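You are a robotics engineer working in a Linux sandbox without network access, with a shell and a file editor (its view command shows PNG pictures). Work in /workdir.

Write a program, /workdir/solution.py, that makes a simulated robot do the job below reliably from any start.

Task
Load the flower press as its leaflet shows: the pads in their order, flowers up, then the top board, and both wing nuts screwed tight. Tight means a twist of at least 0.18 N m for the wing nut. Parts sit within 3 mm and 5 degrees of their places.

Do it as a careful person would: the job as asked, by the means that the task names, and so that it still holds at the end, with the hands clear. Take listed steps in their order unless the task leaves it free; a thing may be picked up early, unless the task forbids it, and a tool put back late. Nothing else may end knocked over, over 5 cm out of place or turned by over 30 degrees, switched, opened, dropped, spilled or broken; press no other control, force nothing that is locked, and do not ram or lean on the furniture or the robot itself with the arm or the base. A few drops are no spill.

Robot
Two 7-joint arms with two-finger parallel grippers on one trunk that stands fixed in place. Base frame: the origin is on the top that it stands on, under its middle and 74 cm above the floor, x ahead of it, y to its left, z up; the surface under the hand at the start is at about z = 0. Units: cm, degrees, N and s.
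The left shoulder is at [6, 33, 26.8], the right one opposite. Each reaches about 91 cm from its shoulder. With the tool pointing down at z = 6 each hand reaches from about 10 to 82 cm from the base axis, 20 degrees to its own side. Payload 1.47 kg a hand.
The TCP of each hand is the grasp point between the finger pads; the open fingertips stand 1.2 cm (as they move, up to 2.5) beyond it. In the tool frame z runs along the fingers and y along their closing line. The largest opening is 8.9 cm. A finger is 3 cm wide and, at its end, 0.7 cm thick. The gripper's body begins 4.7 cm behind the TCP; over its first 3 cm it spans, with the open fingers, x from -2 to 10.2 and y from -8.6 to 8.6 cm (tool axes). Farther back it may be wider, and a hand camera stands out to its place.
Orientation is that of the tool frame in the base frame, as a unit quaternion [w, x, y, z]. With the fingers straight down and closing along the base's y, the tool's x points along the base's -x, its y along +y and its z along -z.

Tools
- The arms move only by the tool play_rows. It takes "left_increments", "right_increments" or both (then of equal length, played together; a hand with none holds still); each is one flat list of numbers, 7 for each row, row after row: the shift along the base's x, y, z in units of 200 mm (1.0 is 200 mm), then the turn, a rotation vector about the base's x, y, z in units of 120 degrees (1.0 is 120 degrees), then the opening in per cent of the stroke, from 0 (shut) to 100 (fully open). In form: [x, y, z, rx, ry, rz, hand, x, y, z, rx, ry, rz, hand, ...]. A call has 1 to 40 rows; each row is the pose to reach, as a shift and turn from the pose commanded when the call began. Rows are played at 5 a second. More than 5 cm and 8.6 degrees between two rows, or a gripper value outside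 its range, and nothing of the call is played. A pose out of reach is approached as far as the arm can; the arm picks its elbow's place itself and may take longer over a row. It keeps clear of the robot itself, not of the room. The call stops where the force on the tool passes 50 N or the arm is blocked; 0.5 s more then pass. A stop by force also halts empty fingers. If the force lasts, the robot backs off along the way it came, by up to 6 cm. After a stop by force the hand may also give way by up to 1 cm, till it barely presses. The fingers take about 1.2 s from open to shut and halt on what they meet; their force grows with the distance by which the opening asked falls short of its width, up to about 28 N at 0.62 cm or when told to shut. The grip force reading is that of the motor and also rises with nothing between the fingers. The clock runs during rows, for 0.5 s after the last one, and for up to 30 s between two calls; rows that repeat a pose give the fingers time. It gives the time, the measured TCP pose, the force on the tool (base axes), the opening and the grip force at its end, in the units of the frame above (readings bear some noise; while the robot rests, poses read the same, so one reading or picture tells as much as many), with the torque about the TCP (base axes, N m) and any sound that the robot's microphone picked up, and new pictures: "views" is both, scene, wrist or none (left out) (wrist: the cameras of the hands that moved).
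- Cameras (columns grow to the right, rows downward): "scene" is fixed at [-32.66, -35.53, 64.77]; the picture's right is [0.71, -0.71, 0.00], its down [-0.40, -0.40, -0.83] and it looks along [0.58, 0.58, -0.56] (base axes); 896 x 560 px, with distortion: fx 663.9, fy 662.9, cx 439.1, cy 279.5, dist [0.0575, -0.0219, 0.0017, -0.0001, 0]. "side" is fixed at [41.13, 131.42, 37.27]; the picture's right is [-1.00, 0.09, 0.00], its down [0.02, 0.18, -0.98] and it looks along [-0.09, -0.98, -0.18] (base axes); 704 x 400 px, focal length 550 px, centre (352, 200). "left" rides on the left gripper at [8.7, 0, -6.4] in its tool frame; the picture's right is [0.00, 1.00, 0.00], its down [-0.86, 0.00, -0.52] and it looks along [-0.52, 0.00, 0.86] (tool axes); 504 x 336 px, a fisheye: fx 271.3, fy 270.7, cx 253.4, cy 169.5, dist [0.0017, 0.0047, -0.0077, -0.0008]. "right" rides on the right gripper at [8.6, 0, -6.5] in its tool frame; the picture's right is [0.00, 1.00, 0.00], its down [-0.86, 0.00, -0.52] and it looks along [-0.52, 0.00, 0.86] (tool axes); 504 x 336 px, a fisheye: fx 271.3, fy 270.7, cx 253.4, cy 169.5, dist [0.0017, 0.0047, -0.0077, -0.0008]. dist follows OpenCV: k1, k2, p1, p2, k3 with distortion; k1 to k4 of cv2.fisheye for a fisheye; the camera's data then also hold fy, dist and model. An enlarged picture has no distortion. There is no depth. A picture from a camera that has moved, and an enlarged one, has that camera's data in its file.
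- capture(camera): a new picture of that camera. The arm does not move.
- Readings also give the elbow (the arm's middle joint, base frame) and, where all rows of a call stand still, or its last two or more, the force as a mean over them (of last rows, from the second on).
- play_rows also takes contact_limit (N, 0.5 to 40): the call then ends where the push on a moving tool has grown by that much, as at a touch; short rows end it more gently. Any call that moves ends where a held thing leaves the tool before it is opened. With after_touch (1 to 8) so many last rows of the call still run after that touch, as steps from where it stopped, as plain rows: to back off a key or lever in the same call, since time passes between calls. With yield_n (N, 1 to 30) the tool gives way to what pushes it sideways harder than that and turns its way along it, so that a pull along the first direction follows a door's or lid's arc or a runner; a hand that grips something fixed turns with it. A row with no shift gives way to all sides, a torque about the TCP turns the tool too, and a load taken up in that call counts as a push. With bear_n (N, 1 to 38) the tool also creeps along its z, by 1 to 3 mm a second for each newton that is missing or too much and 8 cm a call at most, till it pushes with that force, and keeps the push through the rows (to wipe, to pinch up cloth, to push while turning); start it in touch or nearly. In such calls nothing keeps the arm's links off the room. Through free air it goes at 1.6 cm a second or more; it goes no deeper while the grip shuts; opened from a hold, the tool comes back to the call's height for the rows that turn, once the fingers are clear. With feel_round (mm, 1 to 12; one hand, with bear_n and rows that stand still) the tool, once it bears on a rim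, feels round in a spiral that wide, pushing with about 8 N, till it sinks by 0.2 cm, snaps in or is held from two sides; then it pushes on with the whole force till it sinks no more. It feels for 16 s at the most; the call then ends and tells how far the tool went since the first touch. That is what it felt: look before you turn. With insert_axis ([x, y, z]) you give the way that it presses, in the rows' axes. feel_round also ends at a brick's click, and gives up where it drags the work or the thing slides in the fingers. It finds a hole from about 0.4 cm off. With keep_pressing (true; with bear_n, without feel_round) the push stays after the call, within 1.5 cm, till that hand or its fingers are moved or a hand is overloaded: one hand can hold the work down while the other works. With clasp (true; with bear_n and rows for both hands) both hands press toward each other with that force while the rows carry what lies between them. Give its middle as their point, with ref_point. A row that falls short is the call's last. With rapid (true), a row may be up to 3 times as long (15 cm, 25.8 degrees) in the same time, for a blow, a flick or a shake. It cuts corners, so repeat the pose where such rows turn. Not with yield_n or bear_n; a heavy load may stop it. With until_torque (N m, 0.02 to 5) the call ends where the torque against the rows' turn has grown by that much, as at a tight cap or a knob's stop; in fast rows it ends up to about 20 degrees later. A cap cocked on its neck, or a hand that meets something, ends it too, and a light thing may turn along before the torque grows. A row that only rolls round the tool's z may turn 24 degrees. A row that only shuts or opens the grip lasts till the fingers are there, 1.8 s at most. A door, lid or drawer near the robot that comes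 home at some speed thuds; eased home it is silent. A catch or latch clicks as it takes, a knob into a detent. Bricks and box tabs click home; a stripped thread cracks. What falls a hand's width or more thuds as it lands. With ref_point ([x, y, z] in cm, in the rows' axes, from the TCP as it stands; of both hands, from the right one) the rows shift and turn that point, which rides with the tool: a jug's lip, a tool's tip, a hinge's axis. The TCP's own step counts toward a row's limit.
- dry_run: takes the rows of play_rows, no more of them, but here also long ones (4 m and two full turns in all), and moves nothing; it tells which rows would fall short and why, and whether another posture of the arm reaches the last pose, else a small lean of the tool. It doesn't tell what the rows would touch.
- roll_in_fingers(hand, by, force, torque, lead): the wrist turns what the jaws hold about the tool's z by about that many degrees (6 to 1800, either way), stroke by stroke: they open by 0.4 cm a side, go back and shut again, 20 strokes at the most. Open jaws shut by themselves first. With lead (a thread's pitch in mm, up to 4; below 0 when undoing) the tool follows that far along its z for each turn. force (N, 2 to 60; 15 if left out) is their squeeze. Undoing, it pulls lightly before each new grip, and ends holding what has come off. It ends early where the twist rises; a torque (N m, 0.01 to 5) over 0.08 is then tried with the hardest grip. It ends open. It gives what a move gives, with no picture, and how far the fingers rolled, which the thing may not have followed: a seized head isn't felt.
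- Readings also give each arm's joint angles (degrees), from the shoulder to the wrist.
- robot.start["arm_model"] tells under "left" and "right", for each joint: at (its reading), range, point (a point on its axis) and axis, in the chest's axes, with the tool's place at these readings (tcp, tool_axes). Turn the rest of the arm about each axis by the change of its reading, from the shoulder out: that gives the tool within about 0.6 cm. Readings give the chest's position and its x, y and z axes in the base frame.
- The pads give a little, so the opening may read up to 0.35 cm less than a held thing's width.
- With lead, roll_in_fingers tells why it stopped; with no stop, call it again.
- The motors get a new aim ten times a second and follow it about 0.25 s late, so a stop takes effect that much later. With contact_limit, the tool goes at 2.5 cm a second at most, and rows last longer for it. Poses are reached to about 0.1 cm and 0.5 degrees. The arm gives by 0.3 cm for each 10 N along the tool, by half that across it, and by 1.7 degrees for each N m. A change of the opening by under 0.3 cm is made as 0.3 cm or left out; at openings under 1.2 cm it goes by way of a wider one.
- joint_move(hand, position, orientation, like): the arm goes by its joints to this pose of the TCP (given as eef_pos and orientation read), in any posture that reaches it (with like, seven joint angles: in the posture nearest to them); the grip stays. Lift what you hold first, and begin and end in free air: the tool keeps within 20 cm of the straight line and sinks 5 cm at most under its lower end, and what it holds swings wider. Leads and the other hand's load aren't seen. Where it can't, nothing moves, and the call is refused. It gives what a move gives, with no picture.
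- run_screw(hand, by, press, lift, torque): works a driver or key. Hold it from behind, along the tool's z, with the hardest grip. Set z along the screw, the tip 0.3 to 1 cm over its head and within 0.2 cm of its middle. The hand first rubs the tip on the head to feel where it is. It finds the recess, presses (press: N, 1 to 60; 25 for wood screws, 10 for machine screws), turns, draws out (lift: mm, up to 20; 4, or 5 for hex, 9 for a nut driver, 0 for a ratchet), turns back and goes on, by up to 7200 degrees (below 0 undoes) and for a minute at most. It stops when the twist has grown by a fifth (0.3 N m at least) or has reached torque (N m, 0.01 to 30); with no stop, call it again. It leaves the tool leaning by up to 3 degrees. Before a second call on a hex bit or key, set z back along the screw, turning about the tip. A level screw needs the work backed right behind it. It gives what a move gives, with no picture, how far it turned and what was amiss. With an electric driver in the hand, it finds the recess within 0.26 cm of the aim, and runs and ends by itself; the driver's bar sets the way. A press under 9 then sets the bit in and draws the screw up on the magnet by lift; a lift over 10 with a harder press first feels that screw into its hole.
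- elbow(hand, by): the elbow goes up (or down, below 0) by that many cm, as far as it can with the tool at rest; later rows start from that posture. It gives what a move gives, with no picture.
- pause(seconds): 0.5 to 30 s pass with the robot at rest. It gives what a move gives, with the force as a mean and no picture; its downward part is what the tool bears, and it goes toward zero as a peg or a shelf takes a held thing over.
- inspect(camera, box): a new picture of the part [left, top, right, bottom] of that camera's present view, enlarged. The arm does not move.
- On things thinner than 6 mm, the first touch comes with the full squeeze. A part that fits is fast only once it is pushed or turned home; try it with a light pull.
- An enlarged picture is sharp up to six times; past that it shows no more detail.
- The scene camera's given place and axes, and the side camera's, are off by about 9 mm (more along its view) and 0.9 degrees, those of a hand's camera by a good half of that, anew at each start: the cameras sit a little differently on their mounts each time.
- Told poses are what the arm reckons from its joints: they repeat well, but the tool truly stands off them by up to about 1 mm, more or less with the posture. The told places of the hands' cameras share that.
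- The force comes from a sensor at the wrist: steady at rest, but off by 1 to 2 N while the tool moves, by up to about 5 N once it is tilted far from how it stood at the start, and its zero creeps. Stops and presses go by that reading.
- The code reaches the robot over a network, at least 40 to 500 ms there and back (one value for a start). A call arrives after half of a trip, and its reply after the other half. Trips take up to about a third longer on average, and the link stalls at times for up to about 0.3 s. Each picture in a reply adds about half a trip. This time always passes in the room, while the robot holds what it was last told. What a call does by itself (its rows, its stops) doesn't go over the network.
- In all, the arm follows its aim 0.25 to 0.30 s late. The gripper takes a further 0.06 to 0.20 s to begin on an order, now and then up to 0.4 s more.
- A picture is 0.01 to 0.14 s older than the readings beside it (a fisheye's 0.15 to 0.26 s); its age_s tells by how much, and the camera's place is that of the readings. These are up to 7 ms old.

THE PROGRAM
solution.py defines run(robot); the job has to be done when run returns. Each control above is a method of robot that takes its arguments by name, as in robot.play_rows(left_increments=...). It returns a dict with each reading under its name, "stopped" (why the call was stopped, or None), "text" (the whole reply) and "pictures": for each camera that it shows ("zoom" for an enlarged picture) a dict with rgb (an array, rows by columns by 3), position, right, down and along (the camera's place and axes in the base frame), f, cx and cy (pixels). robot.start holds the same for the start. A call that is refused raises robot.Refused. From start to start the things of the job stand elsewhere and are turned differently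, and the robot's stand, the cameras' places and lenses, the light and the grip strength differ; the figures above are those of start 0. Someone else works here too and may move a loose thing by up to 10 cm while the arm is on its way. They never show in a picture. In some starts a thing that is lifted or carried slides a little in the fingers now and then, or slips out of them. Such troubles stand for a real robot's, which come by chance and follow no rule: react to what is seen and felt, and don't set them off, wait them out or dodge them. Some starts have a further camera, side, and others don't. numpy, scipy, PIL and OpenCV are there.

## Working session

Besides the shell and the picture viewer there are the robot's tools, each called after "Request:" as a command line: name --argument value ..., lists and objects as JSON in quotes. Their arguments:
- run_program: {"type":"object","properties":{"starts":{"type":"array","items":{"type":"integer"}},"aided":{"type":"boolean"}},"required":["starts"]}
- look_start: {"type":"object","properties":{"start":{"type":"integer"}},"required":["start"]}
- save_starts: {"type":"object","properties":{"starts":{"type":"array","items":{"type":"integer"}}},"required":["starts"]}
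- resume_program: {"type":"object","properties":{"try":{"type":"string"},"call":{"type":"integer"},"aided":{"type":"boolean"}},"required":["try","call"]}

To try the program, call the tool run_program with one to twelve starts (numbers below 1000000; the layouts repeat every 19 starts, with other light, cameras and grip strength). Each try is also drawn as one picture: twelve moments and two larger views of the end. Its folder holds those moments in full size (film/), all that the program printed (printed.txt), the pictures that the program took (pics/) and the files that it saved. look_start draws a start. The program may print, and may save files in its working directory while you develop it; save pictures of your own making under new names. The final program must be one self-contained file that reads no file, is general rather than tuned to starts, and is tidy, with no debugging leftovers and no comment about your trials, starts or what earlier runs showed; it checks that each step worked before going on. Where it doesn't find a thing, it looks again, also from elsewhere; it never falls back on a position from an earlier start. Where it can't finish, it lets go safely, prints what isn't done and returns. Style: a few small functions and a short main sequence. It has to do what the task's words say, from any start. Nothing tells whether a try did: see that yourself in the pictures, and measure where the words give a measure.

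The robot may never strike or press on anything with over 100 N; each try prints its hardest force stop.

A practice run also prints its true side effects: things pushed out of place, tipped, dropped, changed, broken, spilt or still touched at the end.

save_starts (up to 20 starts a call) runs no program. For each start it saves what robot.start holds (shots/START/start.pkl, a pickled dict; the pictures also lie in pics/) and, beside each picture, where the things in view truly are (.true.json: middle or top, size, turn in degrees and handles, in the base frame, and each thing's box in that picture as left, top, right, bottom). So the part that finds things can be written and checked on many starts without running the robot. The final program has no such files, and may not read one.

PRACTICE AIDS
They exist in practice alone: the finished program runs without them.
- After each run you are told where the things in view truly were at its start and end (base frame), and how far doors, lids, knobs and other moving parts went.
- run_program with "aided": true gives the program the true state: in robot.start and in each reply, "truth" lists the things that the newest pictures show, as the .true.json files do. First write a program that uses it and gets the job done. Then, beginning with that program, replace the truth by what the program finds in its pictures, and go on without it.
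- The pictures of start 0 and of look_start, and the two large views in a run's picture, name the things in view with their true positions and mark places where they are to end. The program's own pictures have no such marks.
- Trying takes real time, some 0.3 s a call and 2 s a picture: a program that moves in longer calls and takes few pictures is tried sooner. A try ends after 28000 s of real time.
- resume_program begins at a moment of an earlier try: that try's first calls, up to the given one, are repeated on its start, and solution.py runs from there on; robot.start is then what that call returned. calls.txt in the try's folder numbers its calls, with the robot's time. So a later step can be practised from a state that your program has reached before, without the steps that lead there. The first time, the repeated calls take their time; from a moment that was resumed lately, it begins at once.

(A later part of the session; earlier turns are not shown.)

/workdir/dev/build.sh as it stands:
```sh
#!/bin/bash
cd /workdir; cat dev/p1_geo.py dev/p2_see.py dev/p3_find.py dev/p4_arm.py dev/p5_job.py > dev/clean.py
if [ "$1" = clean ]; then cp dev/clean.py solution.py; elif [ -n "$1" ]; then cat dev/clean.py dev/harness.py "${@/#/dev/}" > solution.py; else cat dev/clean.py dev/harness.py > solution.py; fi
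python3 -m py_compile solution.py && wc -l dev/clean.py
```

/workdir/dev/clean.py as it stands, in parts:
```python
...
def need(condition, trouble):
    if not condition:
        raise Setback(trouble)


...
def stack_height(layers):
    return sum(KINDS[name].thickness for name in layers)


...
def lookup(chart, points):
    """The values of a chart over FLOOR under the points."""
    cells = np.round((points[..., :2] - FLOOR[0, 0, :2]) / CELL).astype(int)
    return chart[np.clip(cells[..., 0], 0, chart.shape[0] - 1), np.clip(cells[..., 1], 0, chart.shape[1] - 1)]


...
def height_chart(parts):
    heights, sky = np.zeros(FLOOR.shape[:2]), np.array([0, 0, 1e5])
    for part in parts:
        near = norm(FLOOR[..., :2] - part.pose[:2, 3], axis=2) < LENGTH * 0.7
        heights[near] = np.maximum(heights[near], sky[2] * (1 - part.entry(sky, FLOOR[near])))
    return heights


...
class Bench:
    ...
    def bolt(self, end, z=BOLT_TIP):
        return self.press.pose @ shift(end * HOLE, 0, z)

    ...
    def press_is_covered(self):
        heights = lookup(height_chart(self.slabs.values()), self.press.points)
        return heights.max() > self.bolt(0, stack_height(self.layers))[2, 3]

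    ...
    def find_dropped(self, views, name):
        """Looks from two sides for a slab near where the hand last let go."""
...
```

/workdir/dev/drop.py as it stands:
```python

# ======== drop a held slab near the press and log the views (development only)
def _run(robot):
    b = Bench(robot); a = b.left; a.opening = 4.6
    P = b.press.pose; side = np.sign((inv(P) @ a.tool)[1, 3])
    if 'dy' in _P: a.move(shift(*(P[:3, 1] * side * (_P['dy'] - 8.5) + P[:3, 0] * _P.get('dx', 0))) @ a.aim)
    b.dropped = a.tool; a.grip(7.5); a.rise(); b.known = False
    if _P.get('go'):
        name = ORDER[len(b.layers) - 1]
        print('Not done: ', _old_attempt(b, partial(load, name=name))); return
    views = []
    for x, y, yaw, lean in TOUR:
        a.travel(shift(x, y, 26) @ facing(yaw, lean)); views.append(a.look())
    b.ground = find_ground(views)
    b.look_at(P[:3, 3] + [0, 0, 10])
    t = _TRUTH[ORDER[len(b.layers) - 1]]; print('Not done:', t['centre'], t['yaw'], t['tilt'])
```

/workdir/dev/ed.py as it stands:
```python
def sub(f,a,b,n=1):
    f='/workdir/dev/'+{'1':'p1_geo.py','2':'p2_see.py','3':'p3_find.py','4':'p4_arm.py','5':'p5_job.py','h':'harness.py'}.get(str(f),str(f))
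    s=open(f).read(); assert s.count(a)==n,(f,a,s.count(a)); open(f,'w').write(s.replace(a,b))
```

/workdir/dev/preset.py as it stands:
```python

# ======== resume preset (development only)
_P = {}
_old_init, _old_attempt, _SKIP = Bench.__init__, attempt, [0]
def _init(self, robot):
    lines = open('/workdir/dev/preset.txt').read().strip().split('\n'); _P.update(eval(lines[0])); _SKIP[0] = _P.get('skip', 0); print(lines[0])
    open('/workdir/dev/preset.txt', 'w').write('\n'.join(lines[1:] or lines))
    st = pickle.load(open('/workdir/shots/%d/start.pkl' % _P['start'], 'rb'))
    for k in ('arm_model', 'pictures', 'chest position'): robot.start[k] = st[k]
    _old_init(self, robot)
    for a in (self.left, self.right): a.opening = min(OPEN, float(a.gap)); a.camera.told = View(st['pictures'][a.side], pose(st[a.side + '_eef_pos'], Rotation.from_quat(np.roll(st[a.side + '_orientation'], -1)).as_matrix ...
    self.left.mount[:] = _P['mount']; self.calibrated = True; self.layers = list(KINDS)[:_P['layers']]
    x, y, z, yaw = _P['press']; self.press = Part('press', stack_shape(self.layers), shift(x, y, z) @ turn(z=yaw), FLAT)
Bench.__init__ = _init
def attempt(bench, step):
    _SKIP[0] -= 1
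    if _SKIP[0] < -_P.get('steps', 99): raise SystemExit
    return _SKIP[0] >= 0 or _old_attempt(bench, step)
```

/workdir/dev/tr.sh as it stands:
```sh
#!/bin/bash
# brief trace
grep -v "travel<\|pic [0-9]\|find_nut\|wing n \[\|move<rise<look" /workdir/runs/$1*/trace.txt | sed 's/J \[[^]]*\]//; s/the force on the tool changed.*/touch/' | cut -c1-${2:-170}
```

```bash
cd /workdir/dev && ./tr.sh 032_start60 190 | grep -v "rise\|grip<"
```

```text
{'start':60,'layers':5,'press':(32.14,-24.62,0,5),'mount':[-0.7031,-0.1865,-0.5844,-0.0931,0.1654,-0.0187],'go':1}
414.1 survey [14.6s] mount [-0.7  -0.19 -0.58 -0.09  0.17 -0.02] layers 5
      press [ 32.14 -24.62   4.  ] y5 t0 F err [0.14 0.08 0.  ] y0.0 t0
      top bo [ 31.85 -25.22   4.58] y5 t5 err [-0.05 -0.52 -1.22] y0.3 t0
414.1 plan [0.2s] top board none
414.1 plan [0.6s] top board none
414.1 plan [0.1s] top board left grasp [ 0.01 -0.27  3.61  5.08  0.4  -5.32] w0.0 goal [ 29.79 -33.     3.99] y5 t5
425.1 look_again [0.1s] top bo [ 32.09 -24.87   4.79] y5 t10 err [ 0.19 -0.17 -1.01] y0.2 t0
   . 427.5 l feel<approach<drag<relocate [ 31.95 -24.41  10.8 ] yaw -0 lean 5 F [0.3 0.  0.6] Mz 0.00 gap 0.00   
   . 429.5 l feel<drag<relocate<set_aside [ 31.96 -24.57   8.94] yaw -0 lean 5 F [ 0.2 -0.3  0.1] Mz -0.01 gap 0.00  row 6 (left hand): touch
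   . 434.4 l drag<relocate<set_aside<load [ 29.58 -32.6    7.63] yaw -0 lean 0 F [0.1 0.2 0.5] Mz 0.00 gap 0.00   
437.0 load [1.7s] ==> False {'name': 'top board'}
487.3 survey [13.7s] mount [-0.7  -0.19 -0.58 -0.09  0.17 -0.02] layers 5
      press [ 32.14 -24.62   4.  ] y5 t0 F err [0.14 0.08 0.  ] y0.0 t0
      top bo [ 32.1  -24.8    5.19] y5 t14 err [ 0.1  -0.1  -0.61] y0.0 t0
487.3 plan [0.2s] top board none
487.3 plan [0.6s] top board none
487.3 plan [0.1s] top board left grasp [ 0.   -0.71  3.55 13.53  0.66 -4.98] w0.0 goal [ 30.04 -17.21   4.61] y5 t14
497.7 look_again [0.1s] top bo [ 31.98 -24.72   6.15] y5 t12 err [-0.02 -0.02  0.35] y-0.1 t0
   . 499.5 l feel<approach<drag<relocate [ 31.92 -24.88  12.22] yaw 0 lean 1 F [0.4 0.1 0.7] Mz 0.00 gap 0.00   
   . 501.9 l feel<drag<relocate<set_aside [ 31.99 -24.88   8.89] yaw 0 lean 1 F [0.3 0.1 0.7] Mz 0.00 gap 0.00  row 8 (left hand): touch
   . 506.6 l drag<relocate<set_aside<load [ 30.   -17.2    7.47] yaw 0 lean 0 F [0.1 0.  0.5] Mz 0.00 gap 0.00   
509.3 load [1.7s] ==> False {'name': 'top board'}
559.0 survey [14.9s] mount [-0.7  -0.19 -0.58 -0.09  0.17 -0.02] layers 5
      press [ 32.14 -24.62   4.  ] y5 t0 F err [0.14 0.08 0.  ] y0.0 t0
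      top bo [ 31.76 -25.35   4.52] y6 t4 err [-0.24 -0.65 -1.28] y0.5 t0
559.0 plan [0.2s] top board none
559.0 plan [0.6s] top board none
559.0 plan [0.1s] top board none
Setback: no hand gets at the top board
611.0 survey [13.6s] mount [-0.7  -0.19 -0.58 -0.09  0.17 -0.02] layers 5
      press [ 32.14 -24.62   4.  ] y5 t0 F err [0.14 0.08 0.  ] y0.0 t0
      top bo [ 32.17 -24.82   5.23] y5 t14 err [ 0.17 -0.12 -0.57] y0.4 t0
611.0 plan [0.1s] top board none
611.0 plan [0.6s] top board none
611.0 plan [0.1s] top board left grasp [-0.01 -0.73  3.54 13.88  0.4  -5.39] w0.0 goal [ 30.11 -17.24   4.65] y5 t14
622.1 look_again [0.1s] top bo [ 32.02 -24.76   5.99] y5 t9 err [ 0.02 -0.06  0.19] y0.3 t0
   . 624.1 l feel<approach<drag<relocate [ 32.02 -25.33  11.98] yaw -0 lean 5 F [0.  0.3 0.5] Mz 0.01 gap 0.00   
   . 626.5 l feel<drag<relocate<set_aside [ 32.02 -25.09   8.88] yaw -0 lean 5 F [0.1 0.3 0.6] Mz 0.01 gap 0.00  row 8 (left hand): touch
   . 631.2 l drag<relocate<set_aside<load [ 30.13 -17.51   7.51] yaw -0 lean 0 F [0.  0.  0.3] Mz 0.01 gap 0.00   
633.8 load [1.7s] ==> False {'name': 'top board'}
682.6 survey [12.7s] mount [-0.7  -0.19 -0.58 -0.09  0.17 -0.02] layers 5
      press [ 32.14 -24.62   4.  ] y5 t0 F err [0.14 0.08 0.  ] y0.0 t0
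      top bo [ 32.15 -24.87   5.25] y5 t14 err [ 0.15 -0.07 -0.55] y0.2 t0
682.6 plan [0.2s] top board none
682.6 plan [0.6s] top board none
682.6 plan [0.1s] top board left grasp [-0.   -0.74  3.53 14.1   0.64 -5.21] w0.0 goal [ 30.09 -17.29   4.67] y5 t14
691.7 look_again [0.1s] top bo [ 32.02 -24.83   6.21] y5 t12 err [ 0.02 -0.03  0.41] y-0.0 t0
   . 693.5 l feel<approach<drag<relocate [ 32.1  -25.02  12.21] yaw -0 lean 2 F [ 0.  -0.1  0.3] Mz 0.01 gap 0.00   
   . 696.0 l feel<drag<relocate<set_aside [ 32.06 -25.04   8.87] yaw -0 lean 2 F [0.4 0.1 1. ] Mz 0.01 gap 0.00  row 8 (left hand): touch
   . 700.7 l drag<relocate<set_aside<load [ 30.13 -17.29   7.57] yaw -0 lean 0 F [ 0.1 -0.2  0.4] Mz 0.01 gap 0.00   
703.4 load [1.7s] ==> False {'name': 'top board'}
754.3 survey [13.8s] mount [-0.7  -0.19 -0.58 -0.09  0.17 -0.02] layers 5
      press [ 32.14 -24.62   4.  ] y5 t0 F err [0.14 0.08 0.  ] y0.0 t0
      top bo [ 32.07 -24.82   5.24] y5 t13 err [ 0.07 -0.12 -0.56] y0.2 t0
754.3 plan [0.2s] top board none
754.3 plan [0.6s] top board none
754.3 plan [0.1s] top board left grasp [ 0.   -0.7   3.55 13.39  0.7  -5.22] w0.0 goal [ 30.01 -17.23   4.66] y5 t13
764.5 look_again [0.1s] top bo [ 32.   -24.75   6.22] y5 t13 err [-0.   -0.05  0.42] y-0.1 t0
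   . 766.3 l feel<approach<drag<relocate [ 32.01 -24.79  12.23] yaw -0 lean 0 F [0.1 0.2 0.4] Mz 0.00 gap 0.00   
   . 768.8 l feel<drag<relocate<set_aside [ 31.99 -24.81   8.88] yaw -0 lean 0 F [-0.2  0.1  0.4] Mz 0.00 gap 0.00  row 8 (left hand): touch
   . 773.5 l drag<relocate<set_aside<load [ 29.99 -17.1    7.3 ] yaw 0 lean 0 F [ 0.6 -0.1  0.4] Mz -0.01 gap 0.00   
776.1 load [1.7s] ==> False {'name': 'top board'}
821.0 survey [11.3s] mount [-0.7  -0.19 -0.58 -0.09  0.17 -0.02] layers 5
      press [ 32.14 -24.62   4.  ] y5 t0 F err [0.14 0.08 0.  ] y0.0 t0
      top bo [ 32.1  -24.92   5.21] y5 t14 err [ 0.1  -0.12 -0.59] y0.2 t0
821.0 plan [0.2s] top board none
821.0 plan [0.6s] top board none
821.0 plan [0.1s] top board left grasp [ 0.01 -0.73  3.57 13.89  0.82 -5.16] w0.0 goal [ 32.11 -17.06   4.63] y5 t14
829.5 look_again [0.1s] top bo [ 31.99 -24.85   6.27] y5 t13 err [-0.01 -0.05  0.47] y-0.0 t0
   . 831.3 l feel<approach<drag<relocate [ 32.02 -24.95  12.33] yaw -0 lean 0 F [ 0.2 -0.1  0.5] Mz 0.00 gap 0.00   
   . 833.8 l feel<drag<relocate<set_aside [ 32.01 -24.98   8.87] yaw -0 lean 0 F [0.4 0.2 0.4] Mz 0.00 gap 0.00  row 8 (left hand): touch
   . 838.5 l drag<relocate<set_aside<load [ 32.12 -17.02   7.62] yaw -0 lean 0 F [0.1 0.2 0.5] Mz 0.00 gap 0.00   
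841.1 load [1.7s] ==> False {'name': 'top board'}
890.1 survey [13.1s] mount [-0.7  -0.19 -0.58 -0.09  0.17 -0.02] layers 5
      press [ 32.14 -24.62   4.  ] y5 t0 F err [0.14 0.18 0.  ] y0.0 t0
      top bo [ 32.17 -25.     5.26] y5 t15 err [ 0.17 -0.1  -0.54] y0.2 t0
890.1 plan [0.2s] top board none
890.1 plan [0.6s] top board none
890.1 plan [0.1s] top board left grasp [-0.01 -0.8   3.54 15.15  0.47 -5.23] w0.0 goal [ 30.12 -17.43   4.68] y5 t15
899.9 look_again [0.1s] top bo [ 32.13 -25.12   5.03] y5 t14 err [ 0.13 -0.22 -0.77] y0.2 t0
   . 902.2 l feel<approach<drag<relocate [ 32.   -25.26  11.03] yaw -0 lean 2 F [0.  0.4 0.7] Mz -0.01 gap 0.00   
   . 904.2 l feel<drag<relocate<set_aside [ 32.03 -25.36   8.9 ] yaw -0 lean 2 F [0.  0.4 2.3] Mz -0.01 gap 0.00  row 6 (left hand): touch
   . 909.1 l drag<relocate<set_aside<load [ 30.01 -17.42   7.98] yaw -0 lean 0 F [-0.1  0.1  0.6] Mz -0.01 gap 0.00   
911.7 load [1.7s] ==> False {'name': 'top board'}
963.6 survey [16.4s] mount [-0.7  -0.19 -0.58 -0.09  0.17 -0.02] layers 5
      press [ 32.14 -24.62   4.  ] y5 t0 F err [0.14 0.18 0.  ] y0.0 t0
      top bo [ 32.11 -24.84   5.19] y5 t14 err [ 0.11 -0.04 -0.61] y0.2 t0
963.6 plan [0.2s] top board none
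963.6 plan [0.6s] top board none
963.6 plan [0.1s] top board left grasp [-0.   -0.71  3.55 13.57  0.59 -5.17] w0.0 goal [ 30.05 -17.25   4.61] y5 t14
974.7 look_again [0.1s] top bo [ 32.   -24.77   6.17] y5 t12 err [-0.    0.03  0.37] y0.1 t0
   . 976.5 l feel<approach<drag<relocate [ 32.02 -24.97  12.16] yaw -0 lean 2 F [0.2 0.3 0.6] Mz -0.01 gap 0.00   
   . 979.0 l feel<drag<relocate<set_aside [ 31.97 -24.88   8.9 ] yaw -0 lean 2 F [0.2 0.7 1.9] Mz -0.01 gap 0.00  row 8 (left hand): touch
   . 983.7 l drag<relocate<set_aside<load [ 30.08 -17.26   7.35] yaw 0 lean 0 F [0.4 0.2 0.5] Mz -0.01 gap 0.00   
986.3 load [1.8s] ==> False {'name': 'top board'}
1035.1 survey [14.0s] mount [-0.7  -0.19 -0.58 -0.09  0.17 -0.02] layers 5
      press [ 32.14 -24.62   4.  ] y5 t0 F err [0.14 0.18 0.  ] y0.0 t0
      top bo [ 32.05 -24.8    5.23] y5 t14 err [ 0.15 -0.1  -0.57] y0.4 t0
1035.1 plan [0.2s] top board none
1035.1 plan [0.6s] top board none
1035.1 plan [0.1s] top board left grasp [ 0.   -0.74  3.55 14.18  0.73 -5.36] w0.0 goal [ 30.   -17.22   4.64] y5 t14
1045.3 look_again [0.1s] top bo [ 32.   -24.76   6.13] y5 t11 err [ 0.1  -0.06  0.33] y0.1 t0
   . 1047.1 l feel<approach<drag<relocate [ 32.1  -25.07  12.17] yaw -0 lean 3 F [0.  0.  0.6] Mz 0.00 gap 0.00   
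   . 1049.5 l feel<drag<relocate<set_aside [ 31.98 -24.98   8.88] yaw -0 lean 3 F [-0.2  0.8  2.6] Mz 0.01 gap 0.00  row 8 (left hand): touch
   . 1054.2 l drag<relocate<set_aside<load [ 30.08 -17.3    7.42] yaw -0 lean 0 F [0.2 0.2 0.2] Mz -0.01 gap 0.00   
1056.8 load [1.8s] ==> False {'name': 'top board'}
1106.5 survey [12.6s] mount [-0.7  -0.19 -0.58 -0.09  0.17 -0.02] layers 5
      press [ 32.14 -24.62   4.  ] y5 t0 F err [0.14 0.18 0.  ] y0.0 t0
      top bo [ 32.04 -24.82   5.24] y5 t14 err [ 0.14 -0.12 -0.56] y0.4 t0
1106.5 plan [0.2s] top board none
1106.5 plan [0.6s] top board none
1106.5 plan [0.1s] top board left grasp [ 0.01 -0.72  3.54 13.79  0.86 -5.3 ] w0.0 goal [ 29.99 -17.24   4.66] y5 t14
1117.0 look_again [0.1s] top bo [ 31.94 -24.77   6.14] y5 t12 err [ 0.04 -0.07  0.34] y0.0 t0
   . 1118.9 l feel<approach<drag<relocate [ 31.94 -24.99  12.17] yaw -0 lean 2 F [ 0.1 -0.1  0.4] Mz 0.00 gap 0.00   
   . 1121.3 l feel<drag<relocate<set_aside [ 31.99 -24.97   8.89] yaw -0 lean 2 F [0.1 0.2 1.4] Mz 0.01 gap 0.00  row 8 (left hand): touch
   . 1126.2 l drag<relocate<set_aside<load [ 29.93 -17.22   7.46] yaw -0 lean 0 F [ 0.  -0.2  0.4] Mz 0.01 gap 0.00   
1128.8 load [1.8s] ==> False {'name': 'top board'}
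1174.4 find_tumbled [22.5s] top bo [ 32.06 -24.83   5.7 ] y5 t0 err [ 0.06  0.07 -0.1 ] y0.2 t0
1211.8 survey [37.8s] mount [-0.7  -0.19 -0.58 -0.09  0.17 -0.02] layers 5
      press [ 32.14 -24.62   4.  ] y5 t0 F err [0.14 0.18 0.  ] y0.0 t0
      top bo [ 32.06 -24.83   5.7 ] y5 t0 err [ 0.06  0.07 -0.1 ] y0.2 t0
1211.8 plan [0.5s] top board left grasp [ 0.    0.    2.28 -0.    0.    0.  ] w5.6 goal [ 32.14 -24.62   5.2 ] y5 t0
1222.2 look_again [0.1s] top bo [ 32.01 -24.87   5.71] y5 t0 err [ 0.01  0.03 -0.09] y-0.1 t0
   . 1224.8 l feel<approach<pick<load [ 32.02 -24.89  10.31] yaw 5 lean 0 F [0.  0.  0.3] Mz 0.00 gap 7.03   
   . 1226.9 l feel<pick<load [ 32.05 -24.88   7.42] yaw 5 lean 0 F [ 0.3 -0.1  0.6] Mz 0.00 gap 7.03   
   . 1229.5 l move<pick<load [ 32.   -24.85  11.56] yaw 5 lean 0 F [ 0.1  0.1 -0.8] Mz -0.01 gap 5.60   
   . 1234.3 l move<thread_slab [ 32.   -24.79  11.49] yaw 5 lean 0 F [ 0.1  0.  -0.4] Mz 0.00 gap 5.60   
   . 1235.2 l move<lower_onto<thread_slab [ 32.02 -24.88  10.72] yaw 5 lean 0 F [ 0.1  0.2 -0.3] Mz -0.01 gap 5.60   
   . 1238.2 l feel<lower_onto<thread_slab [ 32.09 -24.9    7.43] yaw 5 lean 0 F [0.3 0.  0.6] Mz 0.00 gap 5.60  row 10 (left hand): touch
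1238.2 thread_slab [0.1s] True grip [-0.    0.04  2.21 -0.55  0.2   0.01] press press [ 32.04 -24.88   4.  ] y5 t0 F err [ 0.04 -0.08 -0.  ] y0.2 t0
1243.1 appraise_press [0.1s] 6 0.88 press [ 32.07 -24.87   4.  ] y5 t0 F err [ 0.07 -0.07 -0.  ] y0.0 t0
1243.1 load [1.1s] ==> True {'name': 'top board'}
Not done:  True
clock 1243.1 cpu 209
```

View /workdir/runs/032_start60/film.png

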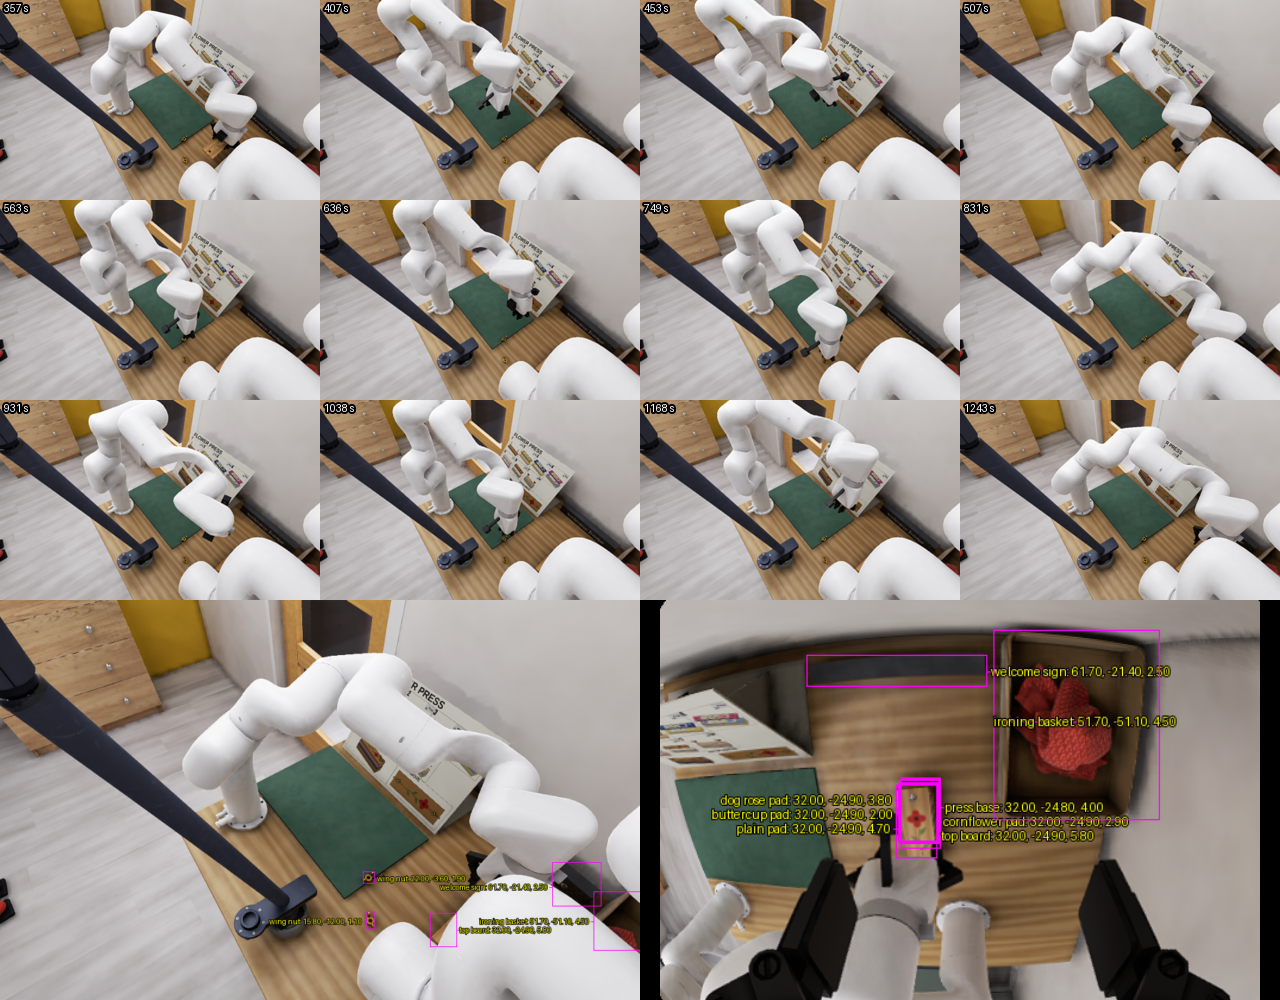

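```bash
cd /workdir/dev && cat > e11.py <<'E'
from ed import sub
sub(5,'''    def press_is_covered(self):
        heights = lookup(height_chart(self.slabs.values()), self.press.points)
        return heights.max() > self.bolt(0, stack_height(self.layers))[2, 3]
''','''    def covers_press(self, slab):
        return self.press and lookup(height_chart([self.press]), slab.middle) > 0
''')
sub(5,'''        due = ORDER[len(self.layers) - 1:][:1]
        if due and due[0] not in self.slabs and self.dropped is not None:
            self.find_dropped(views, due[0])
''','''        for due in ORDER[len(self.layers) - 1:][:1]:
            if self.dropped is not None and (due not in self.slabs or self.covers_press(self.slabs[due])):
                self.find_dropped(views, due)
''')
sub(5,'''        others = [part for part in (self.press, *self.slabs.values()) if part and part.name not in self.layers]
''','''        others = [part for part in (self.press, *self.slabs.values()) if part.name not in (name, *self.layers)]
''')
sub(5,'''        need(self.press and layers == self.layers and self.press_is_covered(), "the press is not to be seen as it should be")
''','''        hidden = layers == self.layers and any(map(self.covers_press, self.slabs.values()))
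        need(hidden, "the press is not to be seen as it should be")
''')
E
python3 e11.py && ./build.sh preset.py drop.py
```

```text
1243 dev/clean.py
```

Request:
resume_program --try "019_start60" --call 207 --aided true

```text
start 60: the program ran to its end; ended at 477 s after 58 calls; force stops 0; side effects: none; picture: runs/033_start60/film.png
truly, at the start (base frame, cm): press base middle [14.7, 12.4, 4.7], turned 127.0 degrees; buttercup pad middle [33.3, 9.4, 1.3], turned 2.0 degrees; cornflower pad middle [32.5, 36.4, 1.3], turned 2.0 degrees; dog rose pad middle [33.1, 18.4, 1.3], turned 2.0 degrees; plain pad middle [32.8, 27.4, 1.3], turned 2.0 degrees; top board middle [34.5, -9.4, 1.1], turned -113.0 degrees; wing nut middle [15.8, -12.0, 1.1], turned -110.0 degrees; wing nut middle [22.0, -3.6, 1.9], turned -174.0 degrees; leaflet middle [55.1, 17.9, 13.3], turned -89.0 degrees; craft board middle [28.1, 18.6, 0.4], turned -88.0 degrees; welcome sign middle [61.7, -21.4, 2.5], turned -90.0 degrees
truly, at the end (base frame, cm): press base middle [32.0, -24.7, 4.0], turned -175.0 degrees; buttercup pad middle [32.1, -24.7, 2.0], turned 5.0 degrees; cornflower pad middle [32.0, -24.7, 2.9], turned 5.0 degrees; dog rose pad middle [32.0, -24.7, 3.8], turned 5.0 degrees; plain pad middle [32.1, -24.7, 4.7], turned 5.0 degrees; top board middle [31.9, -24.8, 5.8], turned 5.0 degrees; wing nut middle [15.8, -12.0, 1.1], turned -110.0 degrees; wing nut middle [22.0, -3.6, 1.9], turned -174.0 degrees; welcome sign middle [61.7, -21.4, 2.5], turned -90.0 degrees; ironing basket middle [51.7, -51.1, 4.5], turned 0.0 degrees
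476:Not done:  True | 476:clock 476.8 cpu 38
```

```bash
cd /workdir/dev && ./tr.sh 033_start60 190 | grep -v "rise\|grip<"; ls /workdir/runs/031_start60 /workdir/runs/033_start60; head -5 /workdir/runs/031_start60/calls.txt /workdir/runs/033_start60/calls.txt | cut -c1-200;  sed -n 200,212p /workdir/runs/019_start60/calls.txt | cut -c1-200
```

```text
{'start':60,'layers':5,'press':(32.14,-24.62,0,5),'mount':[-0.7031,-0.1865,-0.5844,-0.0931,0.1654,-0.0187],'go':1}
408.1 find_tumbled [22.4s] top bo [ 32.07 -24.66   5.76] y5 t1 err [ 0.17  0.04 -0.04] y0.2 t0
445.2 survey [35.7s] mount [-0.7  -0.19 -0.58 -0.09  0.17 -0.02] layers 5
      press [ 32.14 -24.62   4.  ] y5 t0 F err [0.14 0.08 0.  ] y0.0 t0
      top bo [ 32.07 -24.66   5.76] y5 t1 err [ 0.17  0.04 -0.04] y0.2 t0
445.2 plan [0.7s] top board left grasp [ 0.    0.    2.28 -0.    0.    0.  ] w5.6 goal [ 32.14 -24.62   5.2 ] y5 t0
454.8 look_again [0.1s] top bo [ 31.97 -24.71   5.71] y5 t3 err [ 0.07 -0.01 -0.09] y0.0 t0
   . 457.5 l feel<approach<pick<load [ 31.99 -24.46  10.32] yaw 5 lean 3 F [ 0.  -0.4  1.2] Mz 0.00 gap 6.97   
   . 459.5 l feel<pick<load [ 31.91 -24.67   7.36] yaw 5 lean 3 F [0.  0.2 0.2] Mz 0.00 gap 6.97   
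   . 462.1 l move<pick<load [ 31.94 -24.68  11.78] yaw 5 lean 3 F [ 0.1 -0.3 -0.3] Mz 0.00 gap 5.63   
   . 467.7 l move<thread_slab [ 31.93 -24.56  11.58] yaw 5 lean 1 F [ 0.3 -0.1 -0.6] Mz 0.00 gap 5.63   
   . 468.6 l move<lower_onto<thread_slab [ 31.99 -24.63  10.73] yaw 5 lean 1 F [ 0.   0.1 -0.1] Mz 0.00 gap 5.63   
   . 471.4 l feel<lower_onto<thread_slab [ 31.96 -24.74   7.49] yaw 5 lean 1 F [-1.1  1.2  5.3] Mz 0.01 gap 5.63   
471.4 thread_slab [0.9s] True grip [-0.07  0.08  2.27 -0.87 -0.26 -0.09] press press [ 32.03 -24.66   4.  ] y5 t0 F err [ 0.03  0.14 -0.1 ] y0.0 t1
476.8 appraise_press [0.1s] 6 0.90 press [ 32.02 -24.74   4.  ] y5 t0 F err [ 0.02 -0.04 -0.  ] y-0.0 t0
476.8 load [2.0s] ==> True {'name': 'top board'}
Not done:  True
clock 476.8 cpu 38
/workdir/runs/031_start60:
calls.txt
film
film.png
log.pkl
pics
printed.txt
solution.py
trace.txt

/workdir/runs/033_start60:
calls.txt
film
film.png
log.pkl
pics
printed.txt
solution.py
trace.txt
==> /workdir/runs/031_start60/calls.txt <==
1 2.2 s joint_move
2 4.3 s joint_move
3 9.1 s joint_move
4 10.3 s pause
5 10.5 s capture

==> /workdir/runs/033_start60/calls.txt <==
1 2.2 s joint_move
2 4.3 s joint_move
3 9.1 s joint_move
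4 10.3 s pause
5 10.5 s capture
200 346.9 s play_rows
201 348.8 s play_rows
202 350.3 s play_rows
203 352.6 s play_rows
204 355.9 s joint_move
205 357.1 s pause
206 357.3 s capture
207 359.4 s play_rows
208 360.9 s play_rows
209 362.0 s play_rows
210 362.9 s play_rows
211 364.8 s joint_move
212 367.3 s joint_move
```

```bash
cd /workdir/dev && head -4 /workdir/runs/031_start60/trace.txt /workdir/runs/033_start60/trace.txt | cut -c1-220; sed -n 205,216p /workdir/runs/031_start60/calls.txt
```

```text
==> /workdir/runs/031_start60/trace.txt <==
{'start': 60, 'layers': 5, 'press': (32.14, -24.62, 0, 5), 'mount': [-0.7031, -0.1865, -0.5844, -0.0931, 0.1654, -0.0187], 'go': 1}
   . 360.9 l grip<<module> [ 31.95 -24.63  11.46] yaw 5 lean 0 F [0.2 0.1 0.6] Mz 0.00 gap 7.56 J [67 38 -1 82  0 61 70]  
   . 362.0 l move<rise [ 31.96 -24.64  14.03] yaw 5 lean 0 F [-0.1 -0.3  0. ] Mz 0.00 gap 7.56 J [66 37 -1 80  0 64 71]  
   . 363.1 r travel<rest<survey [ 51.54 -32.96  49.89] yaw -0 lean 10 F [0. 0. 0.] Mz 0.01 gap 8.88 J [ 7 -5 -6 80 -1 95  1]  

==> /workdir/runs/033_start60/trace.txt <==
{'start':60,'layers':5,'press':(32.14,-24.62,0,5),'mount':[-0.7031,-0.1865,-0.5844,-0.0931,0.1654,-0.0187],'go':1}
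   . 360.8 l grip<<module> [ 31.96 -24.59  11.47] yaw 5 lean 1 F [0.1 0.  0.4] Mz 0.00 gap 7.48 J [67 38 -1 82  0 61 70]  
   . 361.8 l move<rise [ 32.04 -24.63  13.9 ] yaw 5 lean 1 F [0.3 0.  0.4] Mz 0.00 gap 7.48 J [66 37 -1 80  0 64 70]  
   . 362.9 r travel<rest<survey [ 51.53 -33.    49.88] yaw -0 lean 10 F [-0.1  0.1 -0.3] Mz 0.00 gap 8.88 J [ 7 -5 -6 80 -1 95  1]  
205 357.1 s pause
206 357.3 s capture
207 359.4 s play_rows
208 360.9 s play_rows
209 362.0 s play_rows
210 363.1 s joint_move
211 364.9 s joint_move
212 366.5 s joint_move
213 368.3 s joint_move
214 370.4 s joint_move
215 371.6 s pause
216 371.8 s capture
```

Request:
resume_program --try "031_start60" --call 209 --aided true

```text
start 60: the program ran to its end; ended at 476 s after 57 calls; force stops 0; side effects: none; picture: runs/034_start60/film.png
truly, at the start (base frame, cm): press base middle [14.7, 12.4, 4.7], turned 127.0 degrees; buttercup pad middle [33.3, 9.4, 1.3], turned 2.0 degrees; cornflower pad middle [32.5, 36.4, 1.3], turned 2.0 degrees; dog rose pad middle [33.1, 18.4, 1.3], turned 2.0 degrees; plain pad middle [32.8, 27.4, 1.3], turned 2.0 degrees; top board middle [34.5, -9.4, 1.1], turned -113.0 degrees; wing nut middle [15.8, -12.0, 1.1], turned -110.0 degrees; wing nut middle [22.0, -3.6, 1.9], turned -174.0 degrees; leaflet middle [55.1, 17.9, 13.3], turned -89.0 degrees; craft board middle [28.1, 18.6, 0.4], turned -88.0 degrees; welcome sign middle [61.7, -21.4, 2.5], turned -90.0 degrees
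truly, at the end (base frame, cm): press base middle [32.0, -24.7, 4.0], turned -175.0 degrees; buttercup pad middle [32.1, -24.7, 2.0], turned 5.0 degrees; cornflower pad middle [32.0, -24.7, 2.9], turned 5.0 degrees; dog rose pad middle [32.0, -24.7, 3.8], turned 5.0 degrees; plain pad middle [32.1, -24.6, 4.7], turned 5.0 degrees; top board middle [32.0, -24.6, 5.8], turned 5.0 degrees; wing nut middle [15.8, -12.0, 1.1], turned -110.0 degrees; wing nut middle [22.0, -3.6, 1.9], turned -174.0 degrees; welcome sign middle [61.7, -21.4, 2.5], turned -90.0 degrees; ironing basket middle [51.7, -51.1, 4.5], turned 0.0 degrees
475:Not done:  True | 475:clock 475.5 cpu 39
```

```bash
cd /workdir/dev && M="'mount':[-0.5007,0.1883,-0.5082,-0.0043,0.2348,-0.0444],'go':1"; cat > preset.txt <<E
{'start':57,'layers':5,'press':(28.0,-23.1,0,-61),'dy':0.8,$M}
{'start':57,'layers':5,'press':(28.0,-23.1,0,-61),'dy':3.5,$M}
{'start':57,'layers':5,'press':(28.0,-23.1,0,-61),'dy':2.0,$M}
{'start':57,'layers':1,'press':(27.96,-23.05,0,-61),'dy':5,$M}
{'start':57,'layers':1,'press':(27.96,-23.05,0,-61),'dy':1.5,$M}
E
```

```text
(no output)
```

Request:
resume_program --try "019_start57" --call 165 --aided true

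```text
start 57: the program ran to its end; ended at 439 s after 90 calls; force stops 0; side effects: none; picture: runs/035_start57/film.png
truly, at the start (base frame, cm): press base middle [18.3, 18.9, 4.8], turned -90.0 degrees; buttercup pad middle [33.7, 8.4, 1.3], turned 0.0 degrees; cornflower pad middle [33.7, 35.4, 1.3], turned 0.0 degrees; dog rose pad middle [33.7, 17.4, 1.3], turned 0.0 degrees; plain pad middle [33.7, 26.4, 1.3], turned 0.0 degrees; top board middle [38.3, -7.7, 1.2], turned -84.0 degrees; wing nut middle [14.6, -11.6, 1.1], turned -155.0 degrees; wing nut middle [22.1, -3.1, 1.9], turned 19.0 degrees; leaflet middle [55.4, 17.9, 13.3], turned -90.0 degrees; craft board middle [28.8, 17.8, 0.4], turned -90.0 degrees; welcome sign middle [61.7, -21.4, 2.5], turned -90.0 degrees
truly, at the end (base frame, cm): press base middle [27.9, -23.1, 4.0], turned -61.0 degrees; buttercup pad middle [28.0, -23.2, 2.0], turned -61.0 degrees; cornflower pad middle [27.9, -23.2, 2.9], turned -61.0 degrees; dog rose pad middle [27.9, -23.2, 3.8], turned -61.0 degrees; plain pad middle [27.9, -23.2, 4.7], turned -61.0 degrees; top board middle [27.8, -23.1, 5.8], turned -61.0 degrees; wing nut middle [14.6, -11.6, 1.1], turned -155.0 degrees; wing nut middle [22.1, -3.1, 1.9], turned 19.0 degrees; welcome sign middle [61.7, -21.4, 2.5], turned -90.0 degrees; ironing basket middle [51.7, -51.1, 4.5], turned 0.0 degrees
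439:Not done:  True | 439:clock 439.1 cpu 26
```

Request:
resume_program --try "019_start57" --call 165 --aided true

```text
start 57: the program ran to its end; ended at 1657 s after 569 calls; force stops 0; side effects: none; picture: runs/036_start57/film.png
truly, at the start (base frame, cm): press base middle [18.3, 18.9, 4.8], turned -90.0 degrees; buttercup pad middle [33.7, 8.4, 1.3], turned 0.0 degrees; cornflower pad middle [33.7, 35.4, 1.3], turned 0.0 degrees; dog rose pad middle [33.7, 17.4, 1.3], turned 0.0 degrees; plain pad middle [33.7, 26.4, 1.3], turned 0.0 degrees; top board middle [38.3, -7.7, 1.2], turned -84.0 degrees; wing nut middle [14.6, -11.6, 1.1], turned -155.0 degrees; wing nut middle [22.1, -3.1, 1.9], turned 19.0 degrees; leaflet middle [55.4, 17.9, 13.3], turned -90.0 degrees; craft board middle [28.8, 17.8, 0.4], turned -90.0 degrees; welcome sign middle [61.7, -21.4, 2.5], turned -90.0 degrees
truly, at the end (base frame, cm): press base middle [27.9, -23.1, 4.0], turned -61.0 degrees; buttercup pad middle [28.0, -23.2, 2.1], turned -61.0 degrees; cornflower pad middle [28.0, -23.2, 3.0], turned -61.0 degrees; dog rose pad middle [27.9, -23.1, 3.9], turned -61.0 degrees; plain pad middle [28.0, -23.1, 4.8], turned -61.0 degrees; top board middle [36.0, -18.5, 0.6], turned -66.0 degrees; wing nut middle [14.6, -11.6, 1.1], turned -155.0 degrees; wing nut middle [22.1, -3.1, 1.9], turned 19.0 degrees; craft board middle [28.8, 17.8, 0.4], turned -90.0 degrees; welcome sign middle [61.7, -21.4, 2.5], turned -90.0 degrees; leaflet middle [55.4, 17.9, 13.3], turned -90.0 degrees
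393:the left arm finds no way | 504:stopped in row 4 (left hand): the held thing left the tool;  | 605:the left arm finds no way | 728:the left arm finds no way | 844:the left arm finds no way | ... | 1638:the left arm finds no way | 1656:Not done:  False | 1656:clock 1656.7 cpu 472
```

Request:
resume_program --try "019_start57" --call 165 --aided true

```text
start 57: the program ran to its end; ended at 704 s after 186 calls; force stops 0; side effects: none; picture: runs/037_start57/film.png
truly, at the start (base frame, cm): press base middle [18.3, 18.9, 4.8], turned -90.0 degrees; buttercup pad middle [33.7, 8.4, 1.3], turned 0.0 degrees; cornflower pad middle [33.7, 35.4, 1.3], turned 0.0 degrees; dog rose pad middle [33.7, 17.4, 1.3], turned 0.0 degrees; plain pad middle [33.7, 26.4, 1.3], turned 0.0 degrees; top board middle [38.3, -7.7, 1.2], turned -84.0 degrees; wing nut middle [14.6, -11.6, 1.1], turned -155.0 degrees; wing nut middle [22.1, -3.1, 1.9], turned 19.0 degrees; leaflet middle [55.4, 17.9, 13.3], turned -90.0 degrees; craft board middle [28.8, 17.8, 0.4], turned -90.0 degrees; welcome sign middle [61.7, -21.4, 2.5], turned -90.0 degrees
truly, at the end (base frame, cm): press base middle [27.9, -23.1, 4.0], turned -61.0 degrees; buttercup pad middle [28.0, -23.2, 2.0], turned -61.0 degrees; cornflower pad middle [27.9, -23.2, 2.9], turned -61.0 degrees; dog rose pad middle [27.9, -23.2, 3.8], turned -61.0 degrees; plain pad middle [27.9, -23.2, 4.7], turned -61.0 degrees; top board middle [27.9, -23.2, 5.8], turned -61.0 degrees; wing nut middle [14.6, -11.6, 1.1], turned -155.0 degrees; wing nut middle [22.1, -3.1, 1.9], turned 19.0 degrees; welcome sign middle [61.7, -21.4, 2.5], turned -90.0 degrees; ironing basket middle [51.7, -51.1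, 4.5], turned 0.0 degrees
503:stopped in row 1 (left hand): the held thing left the tool;  | 703:Not done:  True | 703:clock 703.4 cpu 141
```

Request:
resume_program --try "019_start57" --call 81 --aided true

```text
start 57: the program ran to its end; ended at 236 s after 52 calls; force stops 0; side effects: none; picture: runs/038_start57/film.png
truly, at the start (base frame, cm): press base middle [18.3, 18.9, 4.8], turned -90.0 degrees; buttercup pad middle [33.7, 8.4, 1.3], turned 0.0 degrees; cornflower pad middle [33.7, 35.4, 1.3], turned 0.0 degrees; dog rose pad middle [33.7, 17.4, 1.3], turned 0.0 degrees; plain pad middle [33.7, 26.4, 1.3], turned 0.0 degrees; top board middle [38.3, -7.7, 1.2], turned -84.0 degrees; wing nut middle [14.6, -11.6, 1.1], turned -155.0 degrees; wing nut middle [22.1, -3.1, 1.9], turned 19.0 degrees; leaflet middle [55.4, 17.9, 13.3], turned -90.0 degrees; craft board middle [28.8, 17.8, 0.4], turned -90.0 degrees; welcome sign middle [61.7, -21.4, 2.5], turned -90.0 degrees
truly, at the end (base frame, cm): press base middle [27.9, -23.1, 4.0], turned -61.0 degrees; buttercup pad middle [27.9, -23.2, 2.1], turned -61.0 degrees; cornflower pad middle [33.7, 35.4, 1.3], turned 0.0 degrees; dog rose pad middle [33.7, 17.4, 1.3], turned 0.0 degrees; plain pad middle [33.7, 26.4, 1.3], turned 0.0 degrees; top board middle [38.3, -7.6, 1.2], turned -84.0 degrees; wing nut middle [14.6, -11.6, 1.1], turned -155.0 degrees; wing nut middle [22.1, -3.1, 1.9], turned 19.0 degrees; welcome sign middle [61.7, -21.4, 2.5], turned -90.0 degrees; ironing basket middle [51.7, -51.1, 4.5], turned 0.0 degrees
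235:Not done:  True | 235:clock 235.4 cpu 14
```

Request:
resume_program --try "019_start57" --call 81 --aided true

```text
start 57: the program ran to its end; ended at 1024 s after 466 calls; force stops 0; side effects: none; picture: runs/039_start57/film.png
truly, at the start (base frame, cm): press base middle [18.3, 18.9, 4.8], turned -90.0 degrees; buttercup pad middle [33.7, 8.4, 1.3], turned 0.0 degrees; cornflower pad middle [33.7, 35.4, 1.3], turned 0.0 degrees; dog rose pad middle [33.7, 17.4, 1.3], turned 0.0 degrees; plain pad middle [33.7, 26.4, 1.3], turned 0.0 degrees; top board middle [38.3, -7.7, 1.2], turned -84.0 degrees; wing nut middle [14.6, -11.6, 1.1], turned -155.0 degrees; wing nut middle [22.1, -3.1, 1.9], turned 19.0 degrees; leaflet middle [55.4, 17.9, 13.3], turned -90.0 degrees; craft board middle [28.8, 17.8, 0.4], turned -90.0 degrees; welcome sign middle [61.7, -21.4, 2.5], turned -90.0 degrees
truly, at the end (base frame, cm): press base middle [27.9, -23.1, 4.0], turned -61.0 degrees; buttercup pad middle [29.9, 8.1, 1.3], turned 180.0 degrees; cornflower pad middle [33.7, 35.4, 1.3], turned 0.0 degrees; dog rose pad middle [33.7, 17.4, 1.3], turned 0.0 degrees; plain pad middle [33.7, 26.4, 1.3], turned 0.0 degrees; top board middle [38.3, -7.7, 1.2], turned -84.0 degrees; wing nut middle [14.6, -11.6, 1.1], turned -155.0 degrees; wing nut middle [22.1, -3.1, 1.9], turned 19.0 degrees; craft board middle [28.8, 17.8, 0.4], turned -90.0 degrees; leaflet middle [55.4, 17.9, 13.3], turned -90.0 degrees
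734:stopped in row 4 (left hand): the held thing left the tool;  | 1020:stopped in row 4 (left hand): the held thing left the tool;  | 1024:Not done:  False | 1024:clock 1024.4 cpu 182
```

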